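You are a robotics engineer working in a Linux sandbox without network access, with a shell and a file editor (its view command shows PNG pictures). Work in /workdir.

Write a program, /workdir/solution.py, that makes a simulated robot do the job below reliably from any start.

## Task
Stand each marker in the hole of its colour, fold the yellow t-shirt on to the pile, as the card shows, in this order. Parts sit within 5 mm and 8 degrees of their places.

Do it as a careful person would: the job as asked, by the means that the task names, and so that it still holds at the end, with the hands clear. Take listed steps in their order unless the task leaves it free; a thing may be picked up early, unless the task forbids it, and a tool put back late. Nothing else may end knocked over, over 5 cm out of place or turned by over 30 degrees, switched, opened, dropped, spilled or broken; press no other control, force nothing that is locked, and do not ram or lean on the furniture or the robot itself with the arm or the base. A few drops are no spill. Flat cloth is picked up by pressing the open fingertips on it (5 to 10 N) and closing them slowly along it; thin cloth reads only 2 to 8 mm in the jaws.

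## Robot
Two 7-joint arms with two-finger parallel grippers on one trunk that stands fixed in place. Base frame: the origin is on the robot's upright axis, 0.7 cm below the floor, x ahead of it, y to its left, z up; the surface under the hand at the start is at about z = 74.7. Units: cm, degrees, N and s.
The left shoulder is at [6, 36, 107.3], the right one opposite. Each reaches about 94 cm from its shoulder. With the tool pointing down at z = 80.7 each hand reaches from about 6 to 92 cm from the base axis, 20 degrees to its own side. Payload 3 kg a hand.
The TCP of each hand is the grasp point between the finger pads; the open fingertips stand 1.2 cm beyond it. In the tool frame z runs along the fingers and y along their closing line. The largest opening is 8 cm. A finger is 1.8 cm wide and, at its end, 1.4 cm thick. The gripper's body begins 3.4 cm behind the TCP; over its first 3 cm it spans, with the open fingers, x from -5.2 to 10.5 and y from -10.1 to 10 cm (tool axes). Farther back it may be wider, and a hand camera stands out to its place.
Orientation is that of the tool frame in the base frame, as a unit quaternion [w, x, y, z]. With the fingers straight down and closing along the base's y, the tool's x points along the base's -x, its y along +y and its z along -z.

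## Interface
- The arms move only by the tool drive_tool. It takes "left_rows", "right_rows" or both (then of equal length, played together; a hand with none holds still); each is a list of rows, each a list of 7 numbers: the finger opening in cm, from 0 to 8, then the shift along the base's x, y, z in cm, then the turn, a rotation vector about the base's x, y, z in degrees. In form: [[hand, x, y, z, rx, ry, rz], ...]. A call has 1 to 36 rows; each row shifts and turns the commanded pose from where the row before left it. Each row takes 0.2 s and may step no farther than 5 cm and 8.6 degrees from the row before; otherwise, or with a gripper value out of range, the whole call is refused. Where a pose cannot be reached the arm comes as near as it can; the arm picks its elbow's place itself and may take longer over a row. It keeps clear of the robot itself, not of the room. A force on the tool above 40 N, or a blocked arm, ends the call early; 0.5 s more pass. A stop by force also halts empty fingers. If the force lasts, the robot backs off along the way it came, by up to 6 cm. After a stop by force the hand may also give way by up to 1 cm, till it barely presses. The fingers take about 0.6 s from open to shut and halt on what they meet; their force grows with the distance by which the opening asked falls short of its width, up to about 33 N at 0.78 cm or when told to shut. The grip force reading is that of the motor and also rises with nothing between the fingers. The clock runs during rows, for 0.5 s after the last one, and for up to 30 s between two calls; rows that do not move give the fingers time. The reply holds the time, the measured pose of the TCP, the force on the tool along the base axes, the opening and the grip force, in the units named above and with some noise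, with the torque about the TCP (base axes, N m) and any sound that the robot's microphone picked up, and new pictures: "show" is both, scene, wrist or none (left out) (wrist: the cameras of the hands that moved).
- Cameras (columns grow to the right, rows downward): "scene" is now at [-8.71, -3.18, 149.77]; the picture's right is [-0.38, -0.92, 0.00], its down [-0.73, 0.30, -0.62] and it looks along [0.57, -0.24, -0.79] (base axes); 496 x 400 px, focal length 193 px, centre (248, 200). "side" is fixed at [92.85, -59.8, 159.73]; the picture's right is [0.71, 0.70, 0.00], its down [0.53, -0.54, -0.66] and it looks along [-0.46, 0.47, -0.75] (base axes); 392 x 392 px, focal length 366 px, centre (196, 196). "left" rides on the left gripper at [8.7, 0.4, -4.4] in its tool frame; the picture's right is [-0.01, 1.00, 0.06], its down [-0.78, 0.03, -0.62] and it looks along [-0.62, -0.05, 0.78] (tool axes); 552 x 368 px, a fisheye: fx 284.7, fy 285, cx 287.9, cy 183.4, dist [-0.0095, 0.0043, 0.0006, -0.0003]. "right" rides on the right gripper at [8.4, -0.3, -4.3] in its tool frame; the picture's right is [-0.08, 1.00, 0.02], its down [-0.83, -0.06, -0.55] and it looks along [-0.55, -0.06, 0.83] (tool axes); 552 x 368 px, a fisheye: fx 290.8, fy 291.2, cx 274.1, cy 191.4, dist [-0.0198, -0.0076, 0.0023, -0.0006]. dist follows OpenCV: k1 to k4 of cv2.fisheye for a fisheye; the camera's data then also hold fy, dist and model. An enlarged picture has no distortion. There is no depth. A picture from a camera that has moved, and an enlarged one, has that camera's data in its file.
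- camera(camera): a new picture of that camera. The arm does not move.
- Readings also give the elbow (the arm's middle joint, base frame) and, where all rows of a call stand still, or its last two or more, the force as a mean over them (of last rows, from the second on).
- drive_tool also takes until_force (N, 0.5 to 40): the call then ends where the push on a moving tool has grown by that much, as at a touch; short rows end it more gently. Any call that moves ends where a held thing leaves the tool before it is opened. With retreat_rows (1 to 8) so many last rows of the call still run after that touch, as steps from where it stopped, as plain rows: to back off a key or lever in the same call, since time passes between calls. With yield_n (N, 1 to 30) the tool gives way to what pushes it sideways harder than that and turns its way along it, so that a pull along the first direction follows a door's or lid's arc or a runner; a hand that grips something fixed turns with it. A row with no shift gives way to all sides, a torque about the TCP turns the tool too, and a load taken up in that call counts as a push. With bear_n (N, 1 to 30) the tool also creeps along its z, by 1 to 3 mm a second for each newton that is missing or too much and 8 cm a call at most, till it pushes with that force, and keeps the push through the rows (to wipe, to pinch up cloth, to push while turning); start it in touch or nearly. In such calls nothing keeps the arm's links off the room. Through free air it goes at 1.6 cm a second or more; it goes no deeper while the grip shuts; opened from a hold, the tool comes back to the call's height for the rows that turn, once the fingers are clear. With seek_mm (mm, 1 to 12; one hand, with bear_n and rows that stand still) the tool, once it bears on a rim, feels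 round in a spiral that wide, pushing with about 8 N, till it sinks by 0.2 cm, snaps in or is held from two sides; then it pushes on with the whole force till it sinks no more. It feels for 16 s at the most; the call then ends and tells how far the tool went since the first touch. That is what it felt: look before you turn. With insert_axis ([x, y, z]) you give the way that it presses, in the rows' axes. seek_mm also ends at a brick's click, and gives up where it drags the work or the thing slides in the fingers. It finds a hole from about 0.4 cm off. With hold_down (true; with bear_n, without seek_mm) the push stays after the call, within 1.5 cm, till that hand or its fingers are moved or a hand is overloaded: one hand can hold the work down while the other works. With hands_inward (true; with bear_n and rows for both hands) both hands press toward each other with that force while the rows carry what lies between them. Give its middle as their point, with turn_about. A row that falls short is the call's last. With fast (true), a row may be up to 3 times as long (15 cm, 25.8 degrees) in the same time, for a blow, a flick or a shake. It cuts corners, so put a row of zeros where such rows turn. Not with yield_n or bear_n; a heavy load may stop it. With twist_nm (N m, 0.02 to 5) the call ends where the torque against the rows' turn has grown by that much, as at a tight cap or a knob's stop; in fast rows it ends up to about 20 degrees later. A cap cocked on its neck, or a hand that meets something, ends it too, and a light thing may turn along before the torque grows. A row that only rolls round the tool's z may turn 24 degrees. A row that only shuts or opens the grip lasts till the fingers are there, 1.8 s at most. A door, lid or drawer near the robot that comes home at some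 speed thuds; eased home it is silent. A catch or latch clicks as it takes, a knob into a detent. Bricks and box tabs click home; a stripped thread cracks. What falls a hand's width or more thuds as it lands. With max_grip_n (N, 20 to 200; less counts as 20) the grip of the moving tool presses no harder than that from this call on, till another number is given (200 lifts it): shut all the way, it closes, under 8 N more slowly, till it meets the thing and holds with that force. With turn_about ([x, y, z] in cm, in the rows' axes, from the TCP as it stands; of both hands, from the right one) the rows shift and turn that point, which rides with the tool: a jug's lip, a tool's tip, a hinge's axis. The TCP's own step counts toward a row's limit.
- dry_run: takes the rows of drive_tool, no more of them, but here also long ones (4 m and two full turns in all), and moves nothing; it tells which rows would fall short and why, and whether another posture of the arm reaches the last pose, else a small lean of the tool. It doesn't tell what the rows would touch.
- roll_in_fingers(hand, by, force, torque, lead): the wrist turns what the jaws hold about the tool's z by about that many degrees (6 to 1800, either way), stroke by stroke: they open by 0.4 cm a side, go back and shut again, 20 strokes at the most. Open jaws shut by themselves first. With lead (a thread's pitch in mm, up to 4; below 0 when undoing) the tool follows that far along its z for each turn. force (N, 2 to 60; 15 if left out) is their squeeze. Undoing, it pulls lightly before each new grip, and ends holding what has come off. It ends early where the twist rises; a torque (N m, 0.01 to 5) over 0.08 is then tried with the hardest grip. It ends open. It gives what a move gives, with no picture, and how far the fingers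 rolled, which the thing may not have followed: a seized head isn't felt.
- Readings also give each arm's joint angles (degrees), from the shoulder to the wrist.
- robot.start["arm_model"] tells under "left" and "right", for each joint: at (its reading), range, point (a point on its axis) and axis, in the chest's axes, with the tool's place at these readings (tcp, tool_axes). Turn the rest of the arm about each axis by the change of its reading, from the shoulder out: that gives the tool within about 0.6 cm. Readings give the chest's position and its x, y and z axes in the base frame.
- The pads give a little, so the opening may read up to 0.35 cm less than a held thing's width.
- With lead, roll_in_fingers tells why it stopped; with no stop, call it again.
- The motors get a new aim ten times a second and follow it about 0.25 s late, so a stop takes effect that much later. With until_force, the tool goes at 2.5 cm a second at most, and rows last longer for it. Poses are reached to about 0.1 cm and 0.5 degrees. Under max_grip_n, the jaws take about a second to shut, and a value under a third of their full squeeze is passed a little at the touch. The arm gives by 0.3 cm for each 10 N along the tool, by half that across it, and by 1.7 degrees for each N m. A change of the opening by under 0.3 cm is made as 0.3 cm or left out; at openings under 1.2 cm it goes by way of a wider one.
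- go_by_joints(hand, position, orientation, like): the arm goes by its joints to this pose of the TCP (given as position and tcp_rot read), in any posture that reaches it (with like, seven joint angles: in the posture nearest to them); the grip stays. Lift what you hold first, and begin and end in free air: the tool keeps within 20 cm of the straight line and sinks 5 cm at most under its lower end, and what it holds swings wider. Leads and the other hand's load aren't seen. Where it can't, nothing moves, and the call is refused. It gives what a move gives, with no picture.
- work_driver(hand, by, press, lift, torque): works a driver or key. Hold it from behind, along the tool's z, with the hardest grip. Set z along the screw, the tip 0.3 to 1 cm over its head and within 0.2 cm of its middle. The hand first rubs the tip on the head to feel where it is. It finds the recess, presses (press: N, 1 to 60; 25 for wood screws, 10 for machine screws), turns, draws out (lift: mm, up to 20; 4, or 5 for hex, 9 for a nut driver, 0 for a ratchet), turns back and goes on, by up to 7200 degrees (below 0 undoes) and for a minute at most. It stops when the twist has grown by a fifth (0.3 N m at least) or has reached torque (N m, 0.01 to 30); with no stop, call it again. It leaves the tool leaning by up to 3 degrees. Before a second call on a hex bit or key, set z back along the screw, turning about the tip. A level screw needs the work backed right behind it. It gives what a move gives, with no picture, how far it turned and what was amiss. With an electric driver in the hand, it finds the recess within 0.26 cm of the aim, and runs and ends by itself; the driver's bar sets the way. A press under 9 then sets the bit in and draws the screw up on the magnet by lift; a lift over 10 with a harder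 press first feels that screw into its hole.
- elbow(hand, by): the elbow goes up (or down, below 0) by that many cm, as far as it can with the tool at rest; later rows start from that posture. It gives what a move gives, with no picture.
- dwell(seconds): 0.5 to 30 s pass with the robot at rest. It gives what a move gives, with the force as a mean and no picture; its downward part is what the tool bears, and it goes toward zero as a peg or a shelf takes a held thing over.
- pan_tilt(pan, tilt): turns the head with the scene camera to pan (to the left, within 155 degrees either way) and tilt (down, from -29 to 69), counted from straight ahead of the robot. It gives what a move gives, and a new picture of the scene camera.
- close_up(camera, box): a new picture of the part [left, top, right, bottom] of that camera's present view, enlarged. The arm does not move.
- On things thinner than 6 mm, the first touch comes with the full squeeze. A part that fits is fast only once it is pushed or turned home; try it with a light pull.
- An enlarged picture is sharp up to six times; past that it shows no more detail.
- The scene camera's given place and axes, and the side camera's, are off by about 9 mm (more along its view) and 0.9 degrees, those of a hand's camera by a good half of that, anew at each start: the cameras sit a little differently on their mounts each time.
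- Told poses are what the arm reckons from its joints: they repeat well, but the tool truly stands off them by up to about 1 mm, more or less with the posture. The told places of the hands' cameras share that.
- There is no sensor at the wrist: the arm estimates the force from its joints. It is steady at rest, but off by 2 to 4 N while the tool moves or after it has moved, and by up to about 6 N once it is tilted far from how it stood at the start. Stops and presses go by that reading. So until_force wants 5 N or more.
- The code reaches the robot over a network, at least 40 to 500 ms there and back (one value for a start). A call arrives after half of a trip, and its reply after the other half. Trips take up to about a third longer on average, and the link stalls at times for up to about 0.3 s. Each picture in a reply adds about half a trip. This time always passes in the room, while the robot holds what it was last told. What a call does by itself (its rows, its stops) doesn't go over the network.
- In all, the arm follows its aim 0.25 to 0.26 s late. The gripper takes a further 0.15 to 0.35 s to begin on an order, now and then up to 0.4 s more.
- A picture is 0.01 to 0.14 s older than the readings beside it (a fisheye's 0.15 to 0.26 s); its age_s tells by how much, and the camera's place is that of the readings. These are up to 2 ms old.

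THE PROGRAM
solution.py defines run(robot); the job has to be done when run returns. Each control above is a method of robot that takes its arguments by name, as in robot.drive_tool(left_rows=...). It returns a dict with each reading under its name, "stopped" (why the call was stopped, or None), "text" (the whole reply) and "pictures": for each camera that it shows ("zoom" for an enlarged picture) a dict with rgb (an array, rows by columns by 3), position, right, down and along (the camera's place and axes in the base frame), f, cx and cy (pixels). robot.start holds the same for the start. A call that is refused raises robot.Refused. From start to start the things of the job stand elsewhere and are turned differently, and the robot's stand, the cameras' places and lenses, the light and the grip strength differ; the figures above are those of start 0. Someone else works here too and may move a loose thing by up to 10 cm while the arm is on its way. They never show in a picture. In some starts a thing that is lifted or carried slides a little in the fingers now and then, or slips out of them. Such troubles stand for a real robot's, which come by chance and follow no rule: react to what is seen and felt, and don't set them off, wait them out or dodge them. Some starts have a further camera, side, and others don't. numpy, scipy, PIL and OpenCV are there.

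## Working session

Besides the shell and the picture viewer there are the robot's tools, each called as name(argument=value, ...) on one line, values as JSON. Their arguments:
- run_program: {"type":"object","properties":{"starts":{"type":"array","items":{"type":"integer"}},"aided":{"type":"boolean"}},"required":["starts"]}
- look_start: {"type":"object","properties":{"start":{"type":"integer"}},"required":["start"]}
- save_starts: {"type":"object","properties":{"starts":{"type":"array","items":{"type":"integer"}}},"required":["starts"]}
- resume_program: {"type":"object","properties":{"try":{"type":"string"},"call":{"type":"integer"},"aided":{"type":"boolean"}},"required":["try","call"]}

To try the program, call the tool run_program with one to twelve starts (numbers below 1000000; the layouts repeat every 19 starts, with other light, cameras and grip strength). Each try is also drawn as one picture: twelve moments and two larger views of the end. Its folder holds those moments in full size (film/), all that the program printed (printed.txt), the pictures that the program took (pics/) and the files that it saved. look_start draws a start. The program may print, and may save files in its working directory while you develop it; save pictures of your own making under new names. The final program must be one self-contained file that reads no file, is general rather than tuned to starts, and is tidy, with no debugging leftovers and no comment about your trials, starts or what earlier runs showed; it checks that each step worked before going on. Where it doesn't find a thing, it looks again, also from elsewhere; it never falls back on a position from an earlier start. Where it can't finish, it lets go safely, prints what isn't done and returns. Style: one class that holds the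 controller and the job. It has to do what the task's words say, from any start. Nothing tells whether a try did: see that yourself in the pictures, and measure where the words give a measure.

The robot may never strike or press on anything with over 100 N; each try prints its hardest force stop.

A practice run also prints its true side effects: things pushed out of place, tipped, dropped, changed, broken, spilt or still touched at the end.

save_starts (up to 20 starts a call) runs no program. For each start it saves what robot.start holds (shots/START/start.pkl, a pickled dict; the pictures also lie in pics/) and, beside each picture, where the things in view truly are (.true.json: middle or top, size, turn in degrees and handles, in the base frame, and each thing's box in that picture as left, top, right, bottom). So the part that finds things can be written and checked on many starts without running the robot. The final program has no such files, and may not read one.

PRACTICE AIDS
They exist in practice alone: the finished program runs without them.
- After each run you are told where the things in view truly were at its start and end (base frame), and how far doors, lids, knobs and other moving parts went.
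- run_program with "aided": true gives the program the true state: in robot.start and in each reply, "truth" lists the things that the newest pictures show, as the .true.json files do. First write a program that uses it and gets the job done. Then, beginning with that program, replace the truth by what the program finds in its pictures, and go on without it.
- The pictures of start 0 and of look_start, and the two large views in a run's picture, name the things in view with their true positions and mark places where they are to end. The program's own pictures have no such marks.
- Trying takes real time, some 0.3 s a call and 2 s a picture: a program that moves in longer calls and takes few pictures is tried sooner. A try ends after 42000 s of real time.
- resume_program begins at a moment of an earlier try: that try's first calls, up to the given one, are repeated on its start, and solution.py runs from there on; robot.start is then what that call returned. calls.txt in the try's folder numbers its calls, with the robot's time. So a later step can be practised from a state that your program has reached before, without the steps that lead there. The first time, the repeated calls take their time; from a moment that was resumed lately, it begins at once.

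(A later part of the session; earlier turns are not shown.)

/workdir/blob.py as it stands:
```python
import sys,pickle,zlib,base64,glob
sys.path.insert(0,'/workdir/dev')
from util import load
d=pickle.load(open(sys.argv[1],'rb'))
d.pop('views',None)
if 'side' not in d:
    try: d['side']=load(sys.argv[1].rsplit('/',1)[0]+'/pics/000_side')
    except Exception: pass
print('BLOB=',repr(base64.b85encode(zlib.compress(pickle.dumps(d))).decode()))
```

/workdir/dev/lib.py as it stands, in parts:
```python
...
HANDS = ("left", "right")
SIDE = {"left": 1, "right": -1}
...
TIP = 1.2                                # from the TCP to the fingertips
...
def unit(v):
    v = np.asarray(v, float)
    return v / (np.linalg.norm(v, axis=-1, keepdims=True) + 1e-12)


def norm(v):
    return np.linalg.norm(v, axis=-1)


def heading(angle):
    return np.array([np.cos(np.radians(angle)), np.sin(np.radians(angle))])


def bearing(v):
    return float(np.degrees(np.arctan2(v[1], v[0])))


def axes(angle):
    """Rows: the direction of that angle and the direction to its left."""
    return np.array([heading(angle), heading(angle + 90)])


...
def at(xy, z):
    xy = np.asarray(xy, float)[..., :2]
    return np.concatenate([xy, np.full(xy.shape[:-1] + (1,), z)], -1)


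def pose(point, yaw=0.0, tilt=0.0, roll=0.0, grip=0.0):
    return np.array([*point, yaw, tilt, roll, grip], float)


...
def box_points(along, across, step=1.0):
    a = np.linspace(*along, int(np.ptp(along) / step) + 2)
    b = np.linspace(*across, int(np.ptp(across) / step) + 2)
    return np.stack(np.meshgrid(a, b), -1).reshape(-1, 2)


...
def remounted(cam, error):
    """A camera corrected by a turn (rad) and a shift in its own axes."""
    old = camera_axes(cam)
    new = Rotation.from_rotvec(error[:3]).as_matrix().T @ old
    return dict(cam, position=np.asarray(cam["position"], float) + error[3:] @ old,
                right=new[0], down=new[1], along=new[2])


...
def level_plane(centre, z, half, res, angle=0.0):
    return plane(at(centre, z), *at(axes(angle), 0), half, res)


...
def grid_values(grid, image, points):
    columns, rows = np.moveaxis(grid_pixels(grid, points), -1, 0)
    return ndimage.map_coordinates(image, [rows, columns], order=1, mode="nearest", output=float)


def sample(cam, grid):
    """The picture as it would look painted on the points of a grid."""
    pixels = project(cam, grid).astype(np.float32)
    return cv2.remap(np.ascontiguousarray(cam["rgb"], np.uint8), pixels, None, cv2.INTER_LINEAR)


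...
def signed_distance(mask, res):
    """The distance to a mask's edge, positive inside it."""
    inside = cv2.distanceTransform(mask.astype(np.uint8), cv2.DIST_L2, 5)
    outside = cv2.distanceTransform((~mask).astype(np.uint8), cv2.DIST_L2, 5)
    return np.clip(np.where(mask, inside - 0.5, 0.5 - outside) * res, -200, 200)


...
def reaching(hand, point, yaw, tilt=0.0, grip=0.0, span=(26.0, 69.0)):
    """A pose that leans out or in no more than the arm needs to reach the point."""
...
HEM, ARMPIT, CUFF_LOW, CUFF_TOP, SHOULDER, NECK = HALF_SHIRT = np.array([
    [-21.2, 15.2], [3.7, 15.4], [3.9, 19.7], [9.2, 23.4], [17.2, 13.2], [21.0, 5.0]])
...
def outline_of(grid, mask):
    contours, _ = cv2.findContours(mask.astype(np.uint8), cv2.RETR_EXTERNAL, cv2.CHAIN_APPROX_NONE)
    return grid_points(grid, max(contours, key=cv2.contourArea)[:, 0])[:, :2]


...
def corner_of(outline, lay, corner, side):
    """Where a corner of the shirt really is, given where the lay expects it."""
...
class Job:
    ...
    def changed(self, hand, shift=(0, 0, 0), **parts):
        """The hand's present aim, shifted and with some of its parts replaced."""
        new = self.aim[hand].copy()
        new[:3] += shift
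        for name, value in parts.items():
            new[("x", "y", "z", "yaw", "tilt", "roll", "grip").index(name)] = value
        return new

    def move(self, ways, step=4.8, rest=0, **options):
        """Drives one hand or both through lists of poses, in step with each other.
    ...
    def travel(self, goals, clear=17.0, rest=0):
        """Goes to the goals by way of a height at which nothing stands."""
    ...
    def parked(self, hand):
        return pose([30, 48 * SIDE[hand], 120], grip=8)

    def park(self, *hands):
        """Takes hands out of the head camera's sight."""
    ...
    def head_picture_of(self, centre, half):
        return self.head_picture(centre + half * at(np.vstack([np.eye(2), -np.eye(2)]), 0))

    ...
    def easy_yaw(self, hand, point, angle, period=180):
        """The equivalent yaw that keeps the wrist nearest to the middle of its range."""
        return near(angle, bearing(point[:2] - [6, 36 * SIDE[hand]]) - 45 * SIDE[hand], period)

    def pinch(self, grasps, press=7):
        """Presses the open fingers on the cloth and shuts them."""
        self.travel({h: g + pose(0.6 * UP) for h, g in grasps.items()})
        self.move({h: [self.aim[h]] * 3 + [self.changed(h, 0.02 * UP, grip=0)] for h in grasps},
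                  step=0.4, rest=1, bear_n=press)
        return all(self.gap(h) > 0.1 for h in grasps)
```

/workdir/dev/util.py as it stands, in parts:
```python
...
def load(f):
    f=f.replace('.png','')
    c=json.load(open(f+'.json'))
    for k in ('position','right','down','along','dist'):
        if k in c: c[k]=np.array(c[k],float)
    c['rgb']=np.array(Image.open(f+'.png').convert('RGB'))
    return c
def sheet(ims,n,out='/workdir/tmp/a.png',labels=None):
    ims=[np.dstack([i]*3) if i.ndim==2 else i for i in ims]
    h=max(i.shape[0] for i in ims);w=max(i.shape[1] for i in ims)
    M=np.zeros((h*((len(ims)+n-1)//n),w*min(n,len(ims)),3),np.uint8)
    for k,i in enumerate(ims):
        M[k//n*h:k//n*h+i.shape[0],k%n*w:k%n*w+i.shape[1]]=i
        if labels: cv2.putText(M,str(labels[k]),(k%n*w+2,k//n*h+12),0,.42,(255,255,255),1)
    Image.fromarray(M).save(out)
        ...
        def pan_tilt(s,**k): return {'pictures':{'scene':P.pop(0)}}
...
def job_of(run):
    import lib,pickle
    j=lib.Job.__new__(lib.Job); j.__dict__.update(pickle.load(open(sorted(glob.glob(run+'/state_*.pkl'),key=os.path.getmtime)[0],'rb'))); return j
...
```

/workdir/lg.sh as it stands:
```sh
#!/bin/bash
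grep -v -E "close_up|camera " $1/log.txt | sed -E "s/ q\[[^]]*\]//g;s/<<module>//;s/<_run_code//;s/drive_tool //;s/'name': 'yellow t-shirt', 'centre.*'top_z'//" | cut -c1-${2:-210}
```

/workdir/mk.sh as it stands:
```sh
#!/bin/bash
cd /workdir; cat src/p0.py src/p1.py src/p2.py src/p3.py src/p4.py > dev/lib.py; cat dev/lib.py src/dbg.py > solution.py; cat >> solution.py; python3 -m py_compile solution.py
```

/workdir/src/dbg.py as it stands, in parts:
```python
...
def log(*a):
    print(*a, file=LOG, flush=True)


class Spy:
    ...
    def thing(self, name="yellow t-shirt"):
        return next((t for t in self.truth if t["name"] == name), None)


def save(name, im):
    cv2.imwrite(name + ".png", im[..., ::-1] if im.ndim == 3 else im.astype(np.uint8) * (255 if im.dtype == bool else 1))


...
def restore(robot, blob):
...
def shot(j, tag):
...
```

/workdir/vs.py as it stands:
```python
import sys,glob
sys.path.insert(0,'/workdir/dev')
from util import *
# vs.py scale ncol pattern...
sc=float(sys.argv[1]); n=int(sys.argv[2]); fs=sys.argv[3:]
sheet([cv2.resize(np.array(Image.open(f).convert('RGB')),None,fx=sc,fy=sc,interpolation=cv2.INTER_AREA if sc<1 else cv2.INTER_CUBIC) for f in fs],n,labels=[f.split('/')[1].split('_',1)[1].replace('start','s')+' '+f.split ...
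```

```bash
cd /workdir; ./lg.sh runs/014_start17 170; python3 vs.py 1 4 runs/014_start17/v*.png
```

```text
flat {: 75.7, 'own_corners': [[34.9, 6.3, 75.2], [37.3, 35.9, 75.4], [67.9, 39.0, 73.4], [64.6, -4.6, 74.6]], 'lies_open': 0.93, 'neck': [76.9, 16.7, 74.0]}
[56.78 18.64 -6.85  1.03  2.36 99.21] 0.9640309629769809
#2 t=119.2 real=6 travel<pinch<fold l[66.41, 37.14, 75.52] F[-1.3, 0.5, 1.1] gap2.79 
#3 t=127.7 real=75 pinch<fold<run l[66.48, 37.2, 74.84] F[-2.1, -1.3, 7.2] gap0.5 
#4 t=130.4 real=98 fold<run l[66.08, 17.3, 75.76] F[0.1, 0.8, 2.3] gap0.34 
#5 t=135.4 real=117 away<fold<run l[30.03, 48.0, 119.77] F[-1.3, -0.6, -0.3] gap8.0 
fold {: 77.7, 'own_corners': [[34.9, 6.3, 75.2], [42.4, 33.9, 75.1], [67.8, 18.2, 76.3], [64.6, -4.6, 74.6]], 'lies_open': 0.73, 'neck': [76.8, 16.9, 73.9]}
#7 t=140.4 real=125 travel<pinch<fold r[59.59, -0.07, 75.49] F[0.0, 0.4, -0.9] gap2.79 
#8 t=145.3 real=163 pinch<fold<run r[59.66, 0.05, 74.77] F[2.3, -0.2, 6.5] gap0.31 
#9 t=148.2 real=194 fold<run r[61.62, 16.85, 75.97] F[0.6, -0.4, 1.0] gap0.31 
#10 t=155.1 real=228 away<fold<run r[29.91, -48.21, 119.68] F[0.2, 1.2, 0.3] gap8.0 
fold {: 78.3, 'own_corners': [[35.8, 16.1, 74.1], [42.2, 33.7, 75.1], [68.8, 19.2, 76.2], [64.1, 14.0, 77.5]], 'lies_open': 0.53, 'neck': [76.9, 16.7, 73.6]}
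strip {: 78.3, 'own_corners': [[35.8, 16.1, 74.1], [42.2, 33.7, 75.1], [68.8, 19.2, 76.2], [64.1, 14.0, 77.5]], 'lies_open': 0.53, 'neck': [76.9, 16.7, 73.6]}
left [-17.25  11.82]
right [-20.82 -10.01]
-21.678585034732922 20.78681679448839 -9.994615067984457 10.012608621753941
#13 t=161.2 real=240 travel<pinch<run l[38.92, 29.28, 75.53] F[-1.4, -0.6, 1.5] gap3.01 r[36.83, 12.5, 75.33] F[-1.1, 1.5, -0.7] gap3.01 
#14 t=165.4 real=277 pinch<run l[38.98, 29.09, 74.83] F[-3.2, 1.0, 12.7] gap0.12 r[37.02, 12.68, 75.01] F[3.5, -0.5, 6.6] gap0.43 
#15 t=169.6 real=378 run l[74.41, 24.92, 76.36] F[-1.0, 0.4, -1.2] gap0.12 r[72.33, 8.11, 76.14] F[1.3, 1.1, 1.7] gap0.43 
hem {: 79.3, 'own_corners': [[71.5, 10.7, 76.1], [73.0, 26.8, 77.2], [71.9, 18.2, 75.5], [70.7, 12.1, 74.3]], 'lies_open': 0.28, 'neck': [78.2, 16.6, 73.7]}
#17 t=181.0 real=467 away<run l[30.11, 47.91, 119.77] F[1.1, 1.4, 0.6] gap8.0 r[29.84, -48.2, 119.6] F[0.7, 0.7, -0.1] gap8.0 
packet {: 78.3, 'own_corners': [[74.2, 10.9, 76.9], [72.7, 26.9, 76.2], [71.8, 18.4, 75.5], [70.3, 12.3, 74.6]], 'lies_open': 0.28, 'neck': [78.1, 16.5, 73.7]}
#19 t=185.8 real=482 travel<pinch<run l[58.23, 17.52, 76.13] F[0.1, 1.0, 2.2] gap4.5 
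#20 t=190.5 real=554 pinch<run l[58.3, 17.57, 75.31] F[-2.0, 1.4, 6.6] gap0.22 
#21 t=193.6 real=595 run l[71.98, 15.95, 102.14] F[-0.7, 0.6, 0.2] gap0.22 
#23 t=200.1 real=676 run l[68.16, 52.66, 102.62] F[-0.5, -0.3, 0.7] gap0.22 
{: 102.3, 'own_corners': [[58.0, 51.6, 81.2], [59.2, 49.3, 81.5], [66.5, 44.0, 78.1], [71.9, 57.9, 76.3]], 'lies_open': 0.19, 'neck': [71.7, 47.3, 73.9]}
#25 t=204.7 real=743 run l[48.54, 61.45, 80.11] F[1.6, -1.4, 1.0] gap0.22 
#26 t=212.5 real=786 away<run l[29.94, 48.11, 119.69] F[-0.6, 2.9, -1.5] gap7.81 
[{'name': 'fabric marker', 'centre': [48.6, -16.5, 74.6], 'size': [1.7, 1.5, 12.1], 'yaw': -164.0, 'tilt': 90, 'foot_top_z': [73.5, 75.7]}, {'name': 'fabric marker', 'cen
#28 t=215.8 real=790 run l[61.51, 55.73, 103.98] F[-1.5, 1.5, -0.2] gap7.81 
```

View /workdir/tmp/a.png

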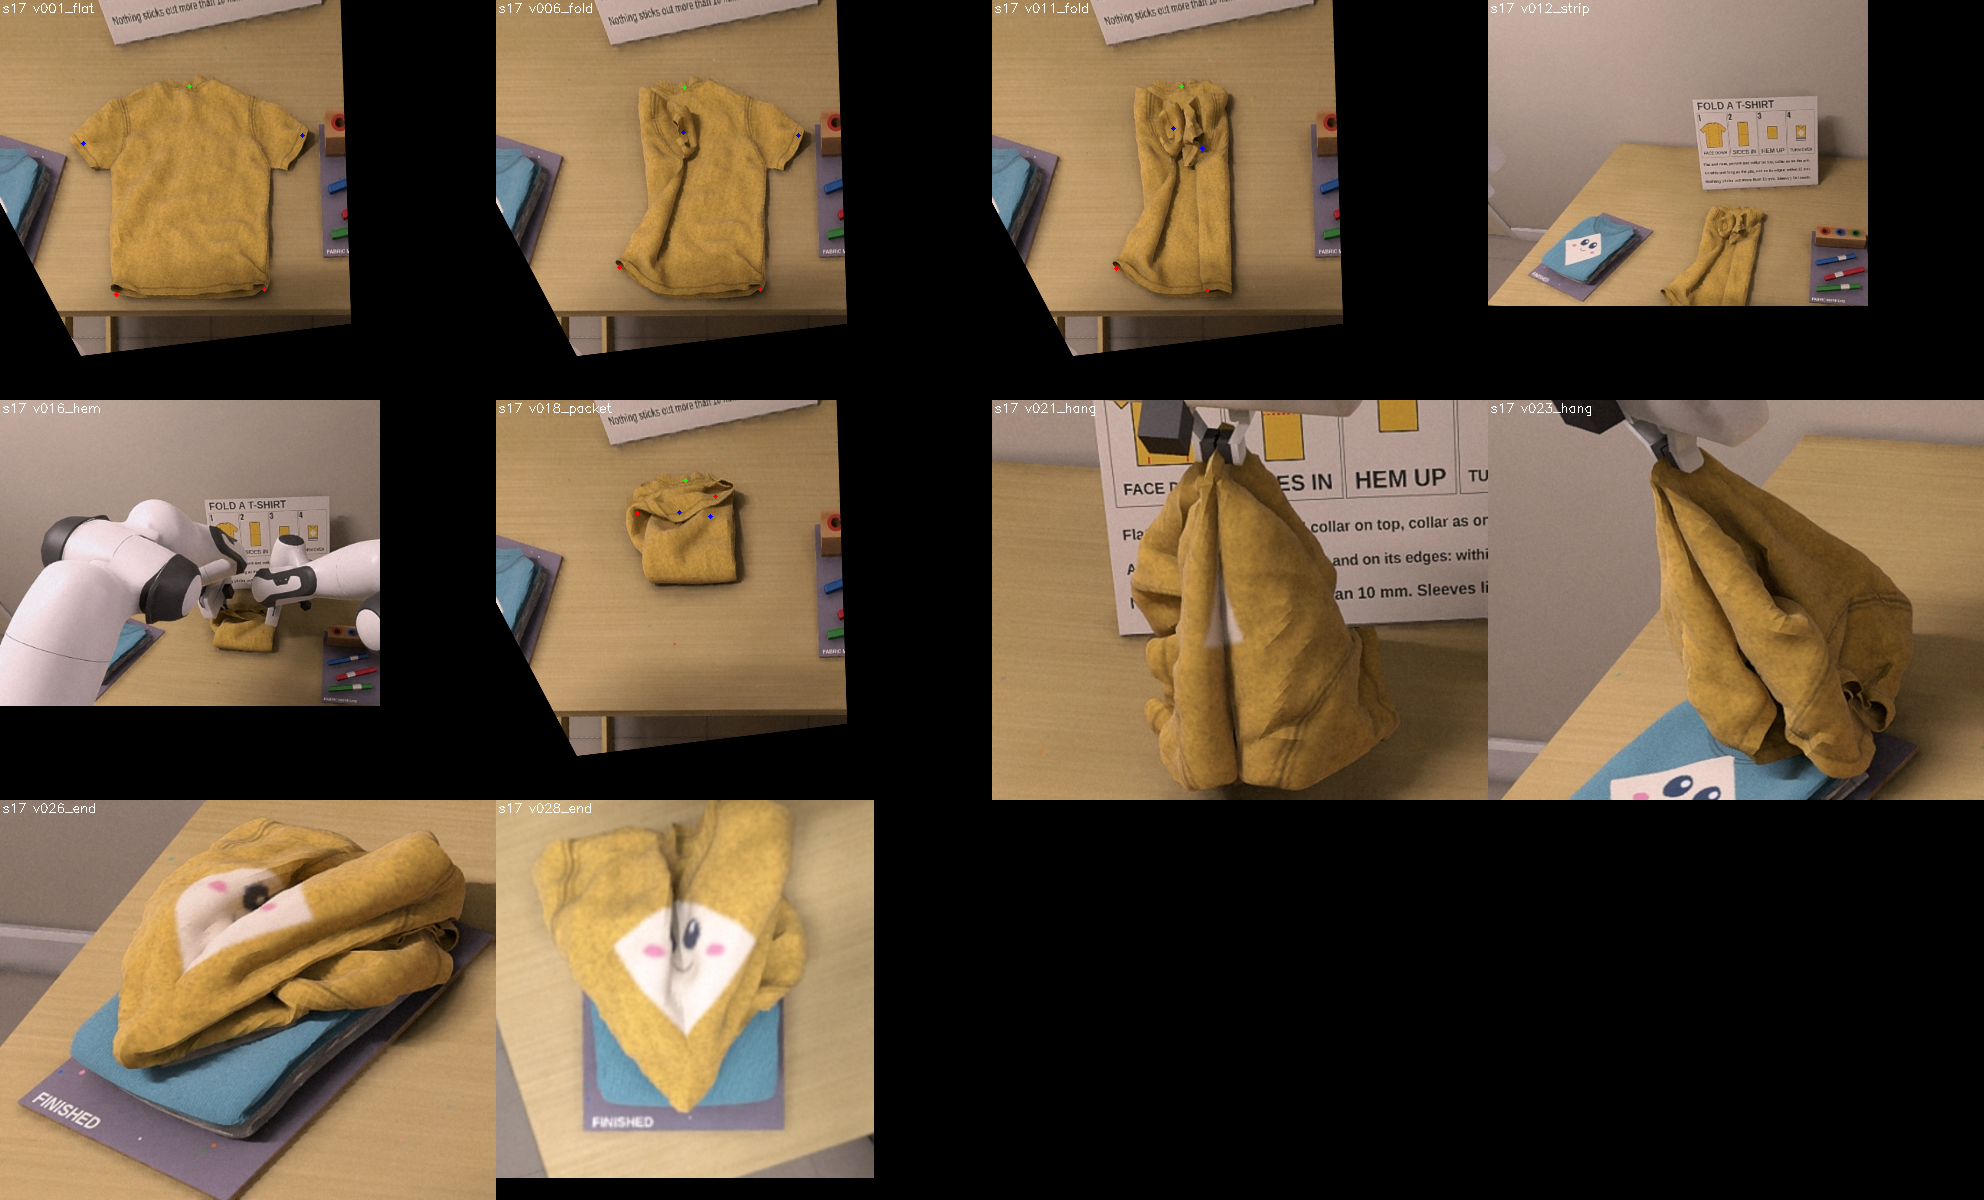

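```bash
cd /workdir && (python3 blob.py runs/009_start17/state_26.pkl; cat <<'E'
def run(robot):
    j=restore(robot,BLOB); h='left'
    j.park(); j.head=j.robot.pan_tilt(pan=0,tilt=48)['pictures']['scene']
    C=np.array([57.1,58.0]); F=axes(-24)
    def see():
        j.park(); c=j.head_picture_of(at(C,j.table),24); save(f'v{j.robot.n:03d}',sample(c,level_plane(C,j.table+.6,(22,22),.1,-24)))
        log([t for t in j.robot.truth if t['name']=='shirt board'],[t['centre'] for t in j.robot.truth if 'folded' in t['name']])
    see(); b=j.robot.thing('shirt board'); L,W=max(b['size'][:2])/2,min(b['size'][:2])/2
    j.travel({h:pose(at(C+[-L+2,0]@F,j.table+.6+TIP+.5),-24,grip=8)})
    j.move({h:[j.aim[h]]*4+[j.changed(h,at(-4*F[1],0))]},step=.4,bear_n=12)
    see(); b=j.robot.thing('shirt board'); C2=np.array(b['centre'][:2])
    j.travel({h:pose(at(C2+[0,W+2.5]@F,j.table+TIP+.3),-24-90,-10,grip=8)},rest=2)
    j.move({h:j.changed(h,at(-6*F[1],0))},step=.4,until_force=12)
    see()
E
) | ./mk.sh
```

```text
(no output)
```

run_program(starts=[17], aided=true)

```text
start 17: the program crashed; ended at 5 s after 3 calls; force stops 0; side effects: none; picture: runs/015_start17/film.png
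truly, at the start (base frame, cm): fabric marker middle [48.6, -16.5, 74.6], turned -164.0 degrees; fabric marker middle [53.7, -14.5, 74.6], turned 14.0 degrees; fabric marker middle [43.9, -14.2, 74.6], turned 5.0 degrees; yellow t-shirt middle [53.7, 24.0, 76.4], its own corners (two of the hem, then the upper outer ends) [[61.6, 23.6, 73.4], [54.4, 23.5, 73.4], [49.9, 34.3, 73.4], [58.3, 15.7, 73.4]], the middle of its top edge [45.6, 27.1, 73.8], 20% lying open; marker stand middle [61.5, -16.3, 76.0], turned -95.0 degrees; marker board middle [52.4, -15.6, 73.6], turned -95.0 degrees; tea towel middle [64.3, -58.1, 75.0], its own corners [[52.2, -61.0, 73.4], [61.5, -57.1, 73.4], [71.3, -65.1, 73.4], [62.7, -47.5, 73.4]], 24% lying open
truly, at the end (base frame, cm): fabric marker middle [48.6, -16.5, 74.6], turned -164.0 degrees; fabric marker middle [53.7, -14.5, 74.6], turned 14.0 degrees; fabric marker middle [43.9, -14.2, 74.6], turned 5.0 degrees; yellow t-shirt middle [53.7, 24.0, 76.4], its own corners (two of the hem, then the upper outer ends) [[61.6, 23.6, 73.4], [54.4, 23.5, 73.4], [49.9, 34.3, 73.4], [58.3, 15.7, 73.4]], the middle of its top edge [45.6, 27.1, 73.8], 20% lying open
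Traceback (most recent call last):
  File "solution.py", line 1022, in run
    see(); b=j.robot.thing('shirt board'); L,W=max(b['size'][:2])/2,min(b['size'][:2])/2
                                                   ~^^^^^^^^
TypeError: 'NoneType' object is not subscriptable
```

```bash
cd /workdir; ./lg.sh runs/015_start17 230; python3 vs.py 1 4 runs/015_start17/v*.png
```

```text
#1 t=3.3 real=2 travel<park<run l[30.0, 47.99, 119.88] F[-1.0, 1.1, 0.1] gap8.0 r[29.97, -48.06, 119.94] F[2.4, -0.7, -0.3] gap8.0 
#2 t=4.6 real=3 pan_tilt run 
[] []
```

View /workdir/tmp/a.png

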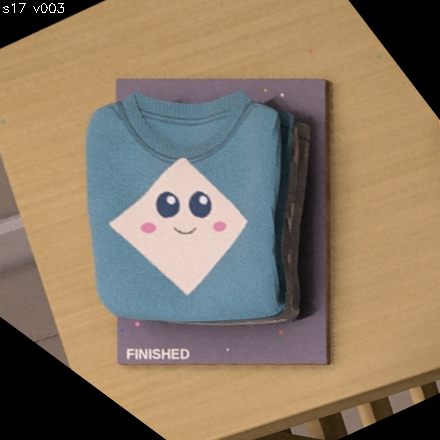

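```bash
cd /workdir && python3 - <<'E'
s=open('solution.py').read()
s=s.replace("b=j.robot.thing('shirt board'); L,W=max(b['size'][:2])/2,min(b['size'][:2])/2","L,W=14.3,10.5").replace("b=j.robot.thing('shirt board'); C2=np.array(b['centre'][:2])","C2=C")
open('solution.py','w').write(s)
E
```

```text
(no output)
```

run_program(starts=[17], aided=true)

```text
start 17: the program ran to its end; ended at 29 s after 11 calls; force stops 1, the hardest at 80 N; side effects: none; picture: runs/016_start17/film.png
truly, at the start (base frame, cm): fabric marker middle [48.6, -16.5, 74.6], turned -164.0 degrees; fabric marker middle [53.7, -14.5, 74.6], turned 14.0 degrees; fabric marker middle [43.9, -14.2, 74.6], turned 5.0 degrees; yellow t-shirt middle [53.7, 24.0, 76.4], its own corners (two of the hem, then the upper outer ends) [[61.6, 23.6, 73.4], [54.4, 23.5, 73.4], [49.9, 34.3, 73.4], [58.3, 15.7, 73.4]], the middle of its top edge [45.6, 27.1, 73.8], 20% lying open; marker stand middle [61.5, -16.3, 76.0], turned -95.0 degrees; marker board middle [52.4, -15.6, 73.6], turned -95.0 degrees; tea towel middle [64.3, -58.1, 75.0], its own corners [[52.2, -61.0, 73.4], [61.5, -57.1, 73.4], [71.3, -65.1, 73.4], [62.7, -47.5, 73.4]], 24% lying open
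truly, at the end (base frame, cm): fabric marker middle [48.6, -16.5, 74.6], turned -164.0 degrees; fabric marker middle [53.7, -14.5, 74.6], turned 14.0 degrees; fabric marker middle [43.9, -14.2, 74.6], turned 5.0 degrees; yellow t-shirt middle [53.7, 24.0, 76.4], its own corners (two of the hem, then the upper outer ends) [[61.6, 23.6, 73.4], [54.4, 23.5, 73.4], [49.9, 34.3, 73.4], [58.3, 15.7, 73.4]], the middle of its top edge [45.6, 27.1, 73.8], 20% lying open
```

```bash
cd /workdir; ./lg.sh runs/016_start17 230; python3 vs.py .7 4 runs/016_start17/v*.png
```

```text
#1 t=3.3 real=2 travel<park<run l[30.0, 47.99, 119.88] F[-1.0, 1.1, 0.1] gap8.0 r[29.97, -48.06, 119.94] F[2.4, -0.7, -0.3] gap8.0 
#2 t=4.6 real=3 pan_tilt run 
[] []
#4 t=8.3 real=8 travel<run l[45.82, 62.98, 75.57] F[-1.9, -0.6, 0.7] gap8.0 
#5 t=11.8 real=22 run l[44.35, 59.41, 75.09] F[-0.2, 3.3, 11.6] gap7.97 
#6 t=15.3 real=27 travel<park<see l[29.82, 47.9, 119.56] F[-1.0, 2.3, 0.3] gap8.0 
[] []
#8 t=20.6 real=31 travel<run l[62.32, 69.73, 74.67] F[-0.5, 0.9, 0.5] gap8.0 STOP stopped in row 22 (left hand): the force on the tool passed its limit at 80 N (the readings are from after the stop); the commanded pose is now the 
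#9 t=24.3 real=39 run l[59.95, 64.22, 74.68] F[0.2, 2.6, 1.4] gap8.0 
#10 t=29.0 real=44 travel<park<see l[30.03, 48.01, 120.0] F[-1.5, 0.2, 1.8] gap8.0 
[] []
```

View /workdir/tmp/a.png

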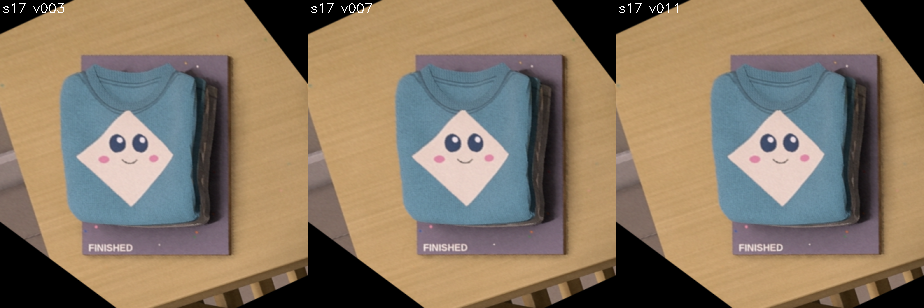

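```bash
cd /workdir/dev && cat > t4.py <<'E'
from util import *; from lib import *
j=job_of('../runs/013_start17')
fs=sorted(glob.glob('../runs/014_start17/pics/*.png')); print(fs)
f13=sorted(glob.glob('../runs/013_start17/pics/*.png'))
g=level_plane((56.8,18.6),j.table+1,(24,17),.065,-6.85)
sheet([sample(remounted(load(f),j.mount['scene']),g) for f in (f13[2],fs[2],fs[5])],3)
E
python3 t4.py
```

```text
['../runs/014_start17/pics/065_zoom.png', '../runs/014_start17/pics/066_zoom.png', '../runs/014_start17/pics/073_zoom.png', '../runs/014_start17/pics/080_zoom.png', '../runs/014_start17/pics/081_zoom.png', '../runs/014_start17/pics/086_zoom.png', '../runs/014_start17/pics/089_zoom.png', '../runs/014_start17/pics/094_zoom.png', '../runs/014_start17/pics/096_zoom.png', '../runs/014_start17/pics/100_zoom.png', '../runs/014_start17/pics/103_left.png']
```

View /workdir/tmp/a.png

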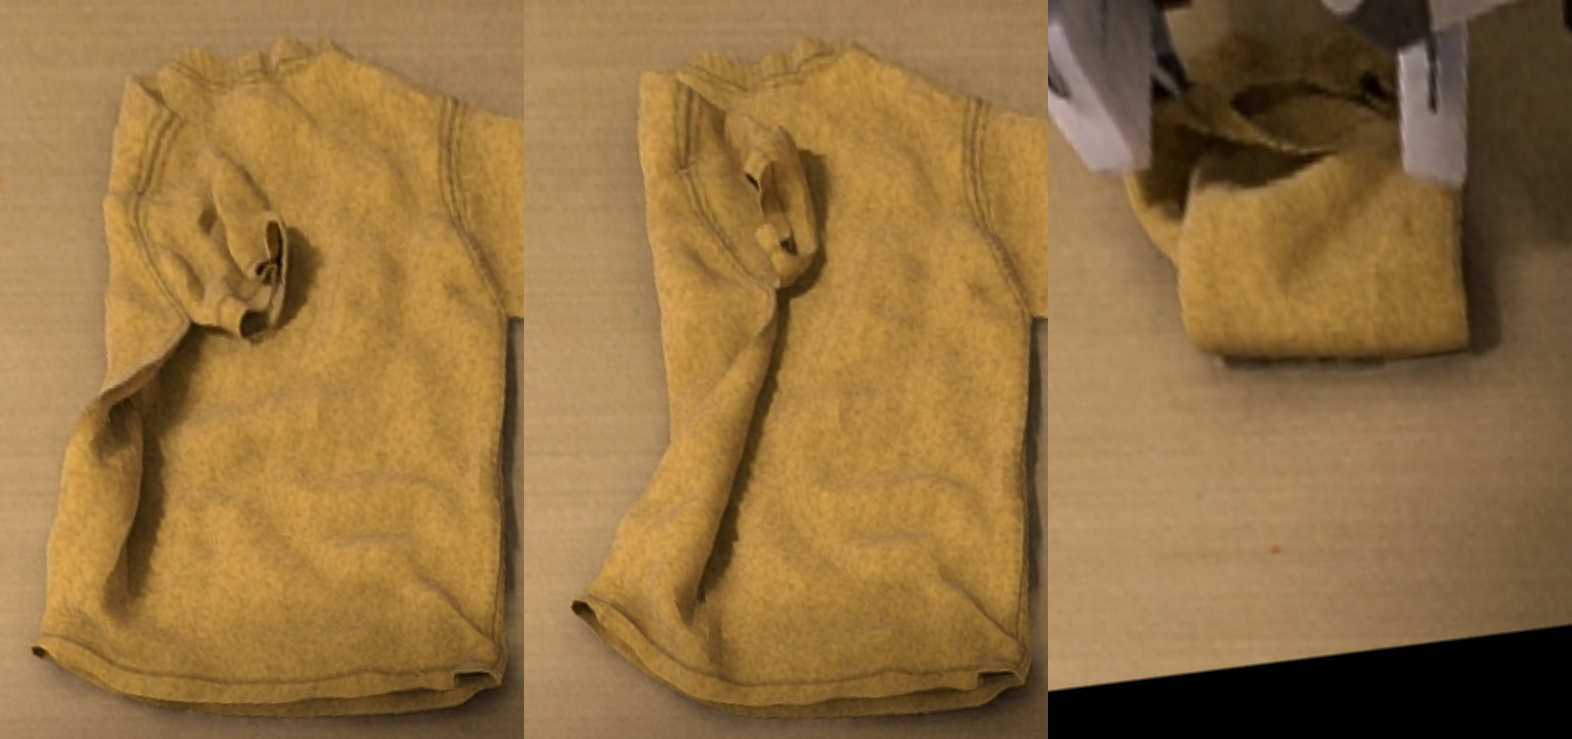

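```bash
cd /workdir && cat > tmp/common.py <<'E'
def way(*L): return {h:[l[h] for l in L] for h in L[0]}
def away(j,hs,d=(0,0),grip=3.5): j.move({k:[j.changed(k,grip=grip),j.changed(k,at(d,0.1),grip=grip),j.changed(k,at(d,18),grip=grip),j.parked(k)] for k in hs},step=[4,1.5,4.8,4.8]); j.park()
def zoom(j,tag,c,half=17,ang=0,z=1):
    cam=j.head_picture_of(at(c,j.table+z),half*1.2); save(f'v{j.robot.n:03d}_{tag}',sample(cam,level_plane(c,j.table+z,(half,half),half/220,ang))); log(tag,j.robot.thing())
E
(python3 blob.py runs/013_start17/state_6.pkl; cat tmp/common.py; cat <<'E'
def run(robot):
    j=restore(robot,BLOB)
    g,m,t=shot(j,'z'); O=outline_of(g,m)
    lay=np.array([56.78,18.64,-6.85,1.03,0,99])
    W=9.25; F=axes(lay[2])
    def carry(h,a,b,closing,opening,top,z,sweep):
        yaw=j.easy_yaw(h,a,closing-90)
        if not j.pinch({h:pose(at(a,j.table+TIP+1),yaw,grip=opening)}): log('miss')
        j.move({h:[reaching(h,at(a+f*(b-a),j.table+max(zz*top+TIP,z*(f>.5))),yaw) for f,zz in((.08,.3),(.28,.8),(.5,1),(.72,.8),(.92,.3),(1,0))]},step=3)
        away(j,[h],sweep*unit(b-a))
        return shot(j,'fold')
    def repair(h,g,m):
        L=(outline_of(g,m)-lay[:2])@F.T; L=L[L[:,0]<-10]; c=L[(L@[-.25,SIDE[h]]).argmax()]; log(h,c)
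        if abs(c[1])<12: return g,m
        return carry(h,lay[:2]+(c+[.9,-2.0*SIDE[h]])@F,lay[:2]+[-20.3,6.5*SIDE[h]]@F,lay[2]+115*SIDE[h],2.8,3,2.4,3)[:2]
    g,m=repair('left',g,m)
    lo,up=[corner_of(O,lay,c,-1) for c in (CUFF_LOW,CUFF_TOP)]; inw=heading(bearing(up-lo)+90)
    a=up+1.5*unit(lo-up)+1.1*inw; p=(a-lay[:2])@F.T; d=-p[1]-W-1.6
    g,m,t=carry('right',a,lay[:2]+[p[0],-(W-d+.8)]@F,bearing(inw),3.2,.8*d,3.6,3)
    g,m=repair('right',g,m); zoom(j,'strip',lay[:2],24,lay[2])
    L=(g[m][:,:2]-lay[:2])@F.T; lo,hi=np.percentile(L[:,0],[1,99]); lo-=.3; hi+=.4
    y0,y1=np.percentile(L[(L[:,0]>lo+1.5)&(L[:,0]<lo+4),1],[1,99]); log(lo,hi,y0,y1)
    Y={'left':y1-1.8,'right':y0+1.8}; x0=lo+2.2; x1=hi-4.2; d=(x1-x0)/2
    def hp(x,z,grip=0): return {h:reaching(h,at(lay[:2]+[x,Y[h]]@F,j.table+z),lay[2]-90*SIDE[h],-8,grip) for h in HANDS}
    if not j.pinch(hp(x0,2.5,4)): return
    j.move(way(*[hp(x0+f*2*d,z) for f,z in ((.03,3),(.35,.62*d+2),(.65,.62*d+2),(1,3.5))]),step=4)
    away(j,HANDS,4*F[0])
    g,m,t=shot(j,'packet'); zoom(j,'packet',g[m].mean(0),17,lay[2])
E
) | ./mk.sh; sed -n '53p' runs/014_start17/calls.txt
```

```text
53 135.6 s close_up
```

resume_program(try="runs/014_start17", call=53, aided=true)

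```text
start 17: the program ran to its end; ended at 215 s after 19 calls; force stops 0; side effects: tee is still touched; picture: runs/017_start17/film.png
truly, at the start (base frame, cm): fabric marker middle [48.6, -16.5, 74.6], turned -164.0 degrees; fabric marker middle [53.7, -14.5, 74.6], turned 14.0 degrees; fabric marker middle [43.9, -14.2, 74.6], turned 5.0 degrees; yellow t-shirt middle [53.7, 24.0, 76.4], its own corners (two of the hem, then the upper outer ends) [[61.6, 23.6, 73.4], [54.4, 23.5, 73.4], [49.9, 34.3, 73.4], [58.3, 15.7, 73.4]], the middle of its top edge [45.6, 27.1, 73.8], 20% lying open; marker stand middle [61.5, -16.3, 76.0], turned -95.0 degrees; marker board middle [52.4, -15.6, 73.6], turned -95.0 degrees; tea towel middle [64.3, -58.1, 75.0], its own corners [[52.2, -61.0, 73.4], [61.5, -57.1, 73.4], [71.3, -65.1, 73.4], [62.7, -47.5, 73.4]], 24% lying open
truly, at the end (base frame, cm): fabric marker middle [48.6, -16.5, 74.6], turned -164.0 degrees; fabric marker middle [53.7, -14.5, 74.6], turned 14.0 degrees; fabric marker middle [43.9, -14.2, 74.6], turned 5.0 degrees; yellow t-shirt middle [56.2, 18.8, 74.2], its own corners (two of the hem, then the upper outer ends) [[35.0, 15.1, 75.6], [39.2, 33.4, 74.0], [67.9, 21.1, 75.4], [64.6, 20.1, 76.0]], the middle of its top edge [75.8, 18.3, 73.6], 55% lying open; marker board middle [52.4, -15.6, 73.6], turned -95.0 degrees; folded t-shirt middle [57.2, 57.6, 76.8]; shirt board middle [57.1, 58.0, 73.6], turned -114.0 degrees; folded t-shirt middle [57.6, 57.7, 74.8]; marker stand middle [61.5, -16.3, 76.0], turned -95.0 degrees
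```

```bash
cd /workdir; ./lg.sh runs/017_start17 170 | grep -v away; python3 vs.py 1 4 runs/017_start17/v*.png
```

```text
z {: 77.7, 'own_corners': [[34.9, 6.3, 75.2], [42.4, 33.9, 75.1], [67.8, 18.2, 76.3], [64.6, -4.6, 74.6]], 'lies_open': 0.73, 'neck': [76.8, 16.9, 73.9]}
left [-15.27  14.03]
#2 t=139.3 real=5 travel<pinch<carry l[43.95, 32.25, 76.15] F[-0.9, -1.0, 0.8] gap2.76 
#3 t=144.4 real=44 pinch<carry<repair l[43.99, 32.23, 74.73] F[-1.3, -0.3, 5.4] gap0.0 
miss
#4 t=146.3 real=57 carry<repair<run l[37.37, 27.52, 75.47] F[0.9, 1.6, 1.2] gap0.0 
fold {: 77.7, 'own_corners': [[35.0, 5.9, 75.1], [41.4, 32.9, 74.0], [67.8, 18.3, 76.3], [64.6, -4.6, 74.6]], 'lies_open': 0.73, 'neck': [76.8, 16.9, 73.9]}
#7 t=157.1 real=85 travel<pinch<carry r[63.63, -4.78, 76.27] F[-0.7, -0.1, -0.2] gap3.19 
#8 t=166.8 real=151 pinch<carry<run r[63.76, -4.71, 74.85] F[1.3, 1.3, 6.8] gap0.5 
#9 t=170.0 real=173 carry<run r[66.34, 18.86, 76.5] F[0.3, -1.7, 0.8] gap0.25 
fold {: 77.6, 'own_corners': [[36.1, 11.0, 74.6], [41.1, 33.0, 74.0], [69.1, 21.9, 75.4], [65.9, 20.7, 76.0]], 'lies_open': 0.57, 'neck': [77.1, 19.2, 73.7]}
right [-20.31 -13.  ]
#12 t=183.1 real=200 travel<pinch<carry r[36.16, 9.9, 75.7] F[2.6, 1.2, -0.3] gap2.76 
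#13 t=190.8 real=251 pinch<carry<repair r[36.3, 10.02, 74.9] F[2.7, 0.4, 8.2] gap0.47 
#14 t=193.4 real=268 carry<repair<run r[35.67, 14.44, 75.41] F[0.8, -0.2, 2.2] gap0.43 
fold {: 77.5, 'own_corners': [[35.2, 15.1, 74.4], [40.7, 33.0, 73.9], [68.9, 21.8, 75.4], [65.7, 20.6, 76.0]], 'lies_open': 0.55, 'neck': [76.9, 19.2, 73.6]}
strip {: 77.5, 'own_corners': [[35.2, 15.1, 74.4], [40.7, 33.0, 73.9], [68.9, 21.8, 75.4], [65.7, 20.6, 76.0]], 'lies_open': 0.55, 'neck': [76.9, 19.2, 73.6]}
-22.28744192077118 20.597183350637085 -10.398590248516522 10.005549507850434
#18 t=209.5 real=322 travel<pinch<run l[37.72, 29.18, 76.12] F[-1.4, 0.4, 1.2] gap4.0 r[35.55, 12.38, 75.97] F[-0.1, -0.1, 1.0] gap3.97 
#19 t=215.0 real=363 pinch<run l[37.71, 29.09, 74.84] F[-0.6, -0.6, 6.6] gap0.0 r[35.66, 12.59, 75.07] F[0.1, 0.5, 7.2] gap0.34 
```

View /workdir/tmp/a.png

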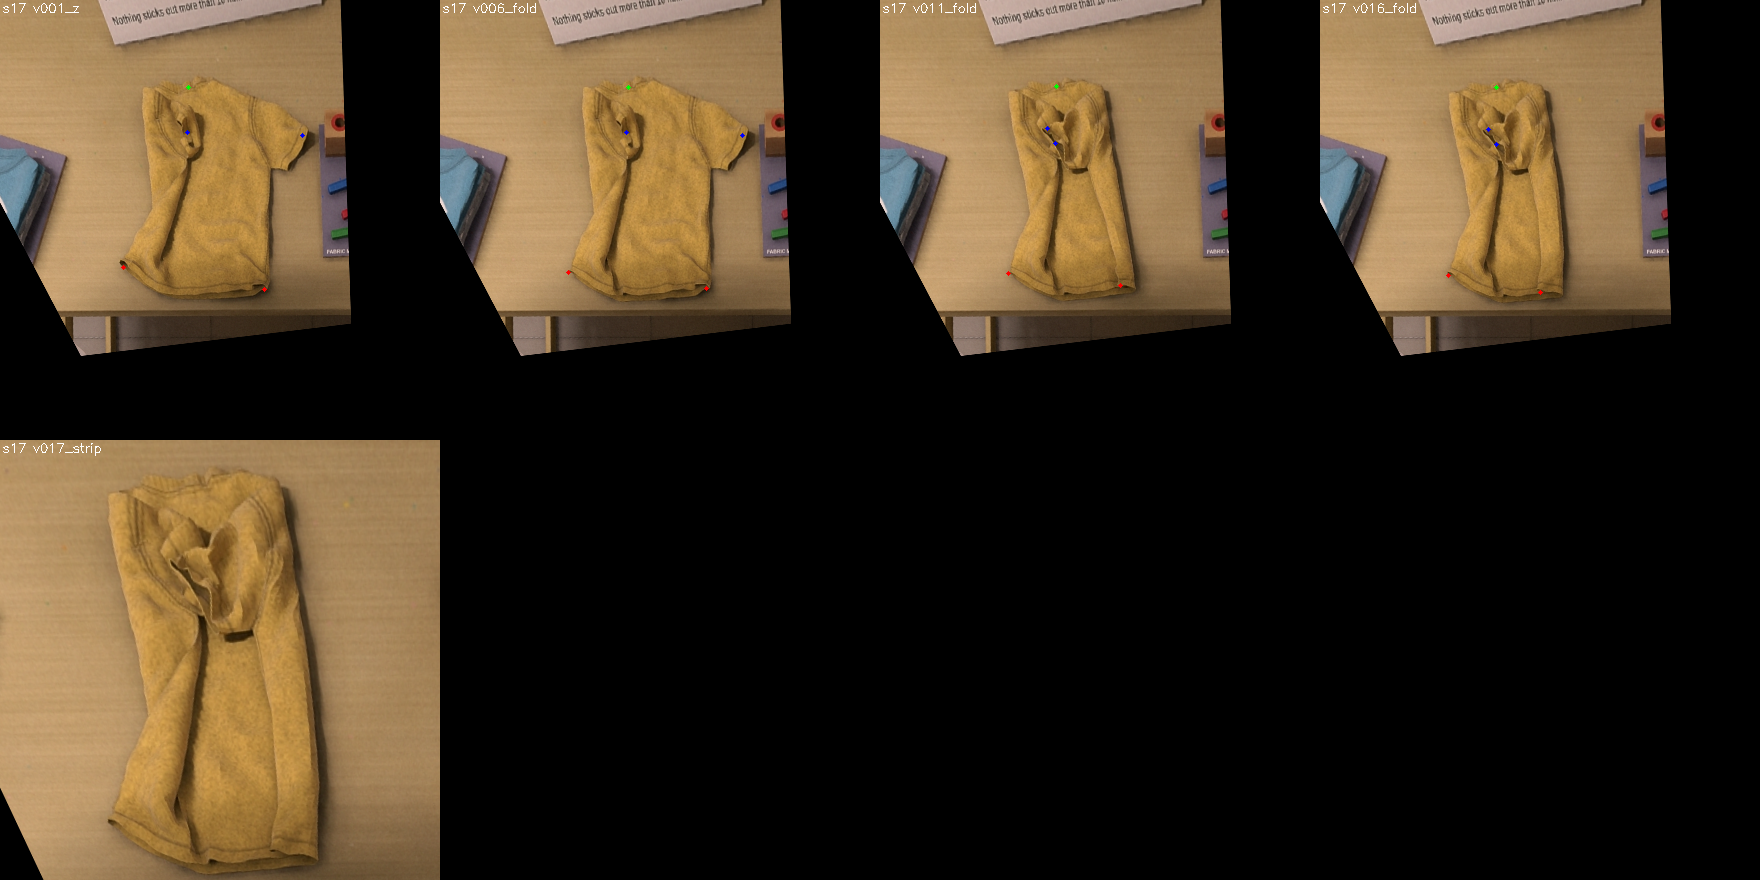

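```bash
cd /workdir && cat >> src/p1.py <<'E'


def seated(grid, mask, point, closing, opening, margin=0.1):
    """The spot nearest to point at which both fingertips stand on the cloth."""
    depth = signed_distance(mask, norm(grid[0, 1] - grid[0, 0]))
    spots = point + box_points((-8, 8), (-8, 8), 0.2)
    tips = box_points((-1, 1), (-1, 1), 2) * [opening / 2 + 0.7, 0.9] @ axes(closing)
    lack = margin - grid_values(grid, depth, spots[:, None] + tips).min(1)
    return spots[(norm(spots - point) + 20 * lack.clip(0)).argmin()]
E
(python3 blob.py runs/013_start17/state_6.pkl; cat tmp/common.py; cat <<'E'
def run(robot):
    j=restore(robot,BLOB)
    g,m,t=shot(j,'z'); O=outline_of(g,m)
    lay=np.array([56.78,18.64,-6.85,1.03,0,99])
    W=9.25; F=axes(lay[2])
    def carry(h,a,b,closing,opening,top,z,sweep):
        yaw=j.easy_yaw(h,a,closing-90)
        if not j.pinch({h:pose(at(a,j.table+TIP+1),yaw,grip=opening)}): log('miss'); raise SystemExit
        j.move({h:[reaching(h,at(a+f*(b-a),j.table+max(zz*top+TIP,z*(f>.5))),yaw) for f,zz in((.08,.3),(.28,.8),(.5,1),(.72,.8),(.92,.3),(1,0))]},step=3)
        away(j,[h],sweep*unit(b-a))
        return shot(j,'fold')
    h='left'
    L=(O-lay[:2])@F.T; L=L[L[:,0]<-10]; c=L[(L@[-.25,SIDE[h]]).argmax()]; log(h,c)
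    a=seated(g,m,lay[:2]+c@F,lay[2]+70,2.8,.3); log(a)
    g,m,t=carry(h,a,lay[:2]+[-20.3,6.3]@F,lay[2]+70,2.8,3,2.6,2)
    lay[2]=-3; F=axes(-3)
    L=(g[m][:,:2]-lay[:2])@F.T; lo,hi=np.percentile(L[:,0],[1,99]); lo-=.3; hi+=.4
    O=outline_of(g,m); A={h:seated(g,m,O[(O@([-1,SIDE[h]]@F)).argmax()],-3,3.6,.4) for h in HANDS}
    A={h:(A[h]-lay[:2])@F.T for h in HANDS}; log(A,lo,hi)
    def hp(f,z,grip=0): return {h:reaching(h,at(lay[:2]+[A[h][0]+f*(hi+lo-2*A[h][0]-2),A[h][1]]@F,j.table+z),lay[2]-90*SIDE[h],-8,grip) for h in HANDS}
    if not j.pinch(hp(0,2.5,3.6)): return
    j.move(way(*[hp(f,z) for f,z in ((.03,3),(.35,13),(.65,13),(1,3.8))]),step=4)
    away(j,HANDS,3*F[0])
    g,m,t=shot(j,'packet'); c=g[m].mean(0); zoom(j,'packet',c,17,lay[2])
    h='left'; j.travel({h:pose(at(c,j.table+6),-140,grip=8)})
    j.move({h:j.changed(h,z=j.table+2.2)},step=1,until_force=6)
    j.move({h:[j.aim[h]]*2+[j.changed(h,(-6,-3,0),yaw=40)]},bear_n=5)
    away(j,[h],grip=8)
    g,m,t=shot(j,'turned'); c=g[m].mean(0); zoom(j,'turned',c,17,lay[2])
E
) | ./mk.sh; sed -n '70p' runs/017_start17/calls.txt
```

```text
70 204.8 s close_up
```

resume_program(try="runs/017_start17", call=70, aided=true)

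```text
start 17: the program ran to its end; ended at 211 s after 3 calls; force stops 0; side effects: tee is still touched; picture: runs/018_start17/film.png
truly, at the start (base frame, cm): fabric marker middle [48.6, -16.5, 74.6], turned -164.0 degrees; fabric marker middle [53.7, -14.5, 74.6], turned 14.0 degrees; fabric marker middle [43.9, -14.2, 74.6], turned 5.0 degrees; yellow t-shirt middle [53.7, 24.0, 76.4], its own corners (two of the hem, then the upper outer ends) [[61.6, 23.6, 73.4], [54.4, 23.5, 73.4], [49.9, 34.3, 73.4], [58.3, 15.7, 73.4]], the middle of its top edge [45.6, 27.1, 73.8], 20% lying open; marker stand middle [61.5, -16.3, 76.0], turned -95.0 degrees; marker board middle [52.4, -15.6, 73.6], turned -95.0 degrees; tea towel middle [64.3, -58.1, 75.0], its own corners [[52.2, -61.0, 73.4], [61.5, -57.1, 73.4], [71.3, -65.1, 73.4], [62.7, -47.5, 73.4]], 24% lying open
truly, at the end (base frame, cm): fabric marker middle [48.6, -16.5, 74.6], turned -164.0 degrees; fabric marker middle [53.7, -14.5, 74.6], turned 14.0 degrees; fabric marker middle [43.9, -14.2, 74.6], turned 5.0 degrees; yellow t-shirt middle [57.3, 19.0, 74.3], its own corners (two of the hem, then the upper outer ends) [[35.2, 15.1, 74.4], [40.9, 33.2, 73.9], [68.9, 21.8, 75.4], [65.7, 20.6, 76.0]], the middle of its top edge [76.9, 19.2, 73.6], 55% lying open; folded t-shirt middle [57.2, 57.6, 76.8]; shirt board middle [57.1, 58.0, 73.6], turned -114.0 degrees; folded t-shirt middle [57.6, 57.7, 74.8]
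```

```bash
cd /workdir; ./lg.sh runs/018_start17 170 | grep -v away; python3 vs.py 1 3 runs/018_start17/v*.png
```

```text
z {: 77.5, 'own_corners': [[35.2, 15.1, 74.4], [40.7, 33.0, 73.9], [68.9, 21.8, 75.4], [65.7, 20.6, 76.0]], 'lies_open': 0.55, 'neck': [76.9, 19.2, 73.6]}
left [-17.26  12.22]
[41.   30.16]
#2 t=208.6 real=7 travel<pinch<carry l[40.98, 30.19, 76.16] F[-1.7, 0.8, 2.5] gap2.79 
#3 t=211.3 real=27 pinch<carry<run l[40.98, 30.23, 75.34] F[-0.2, -0.9, -0.6] gap0.0 
miss
```

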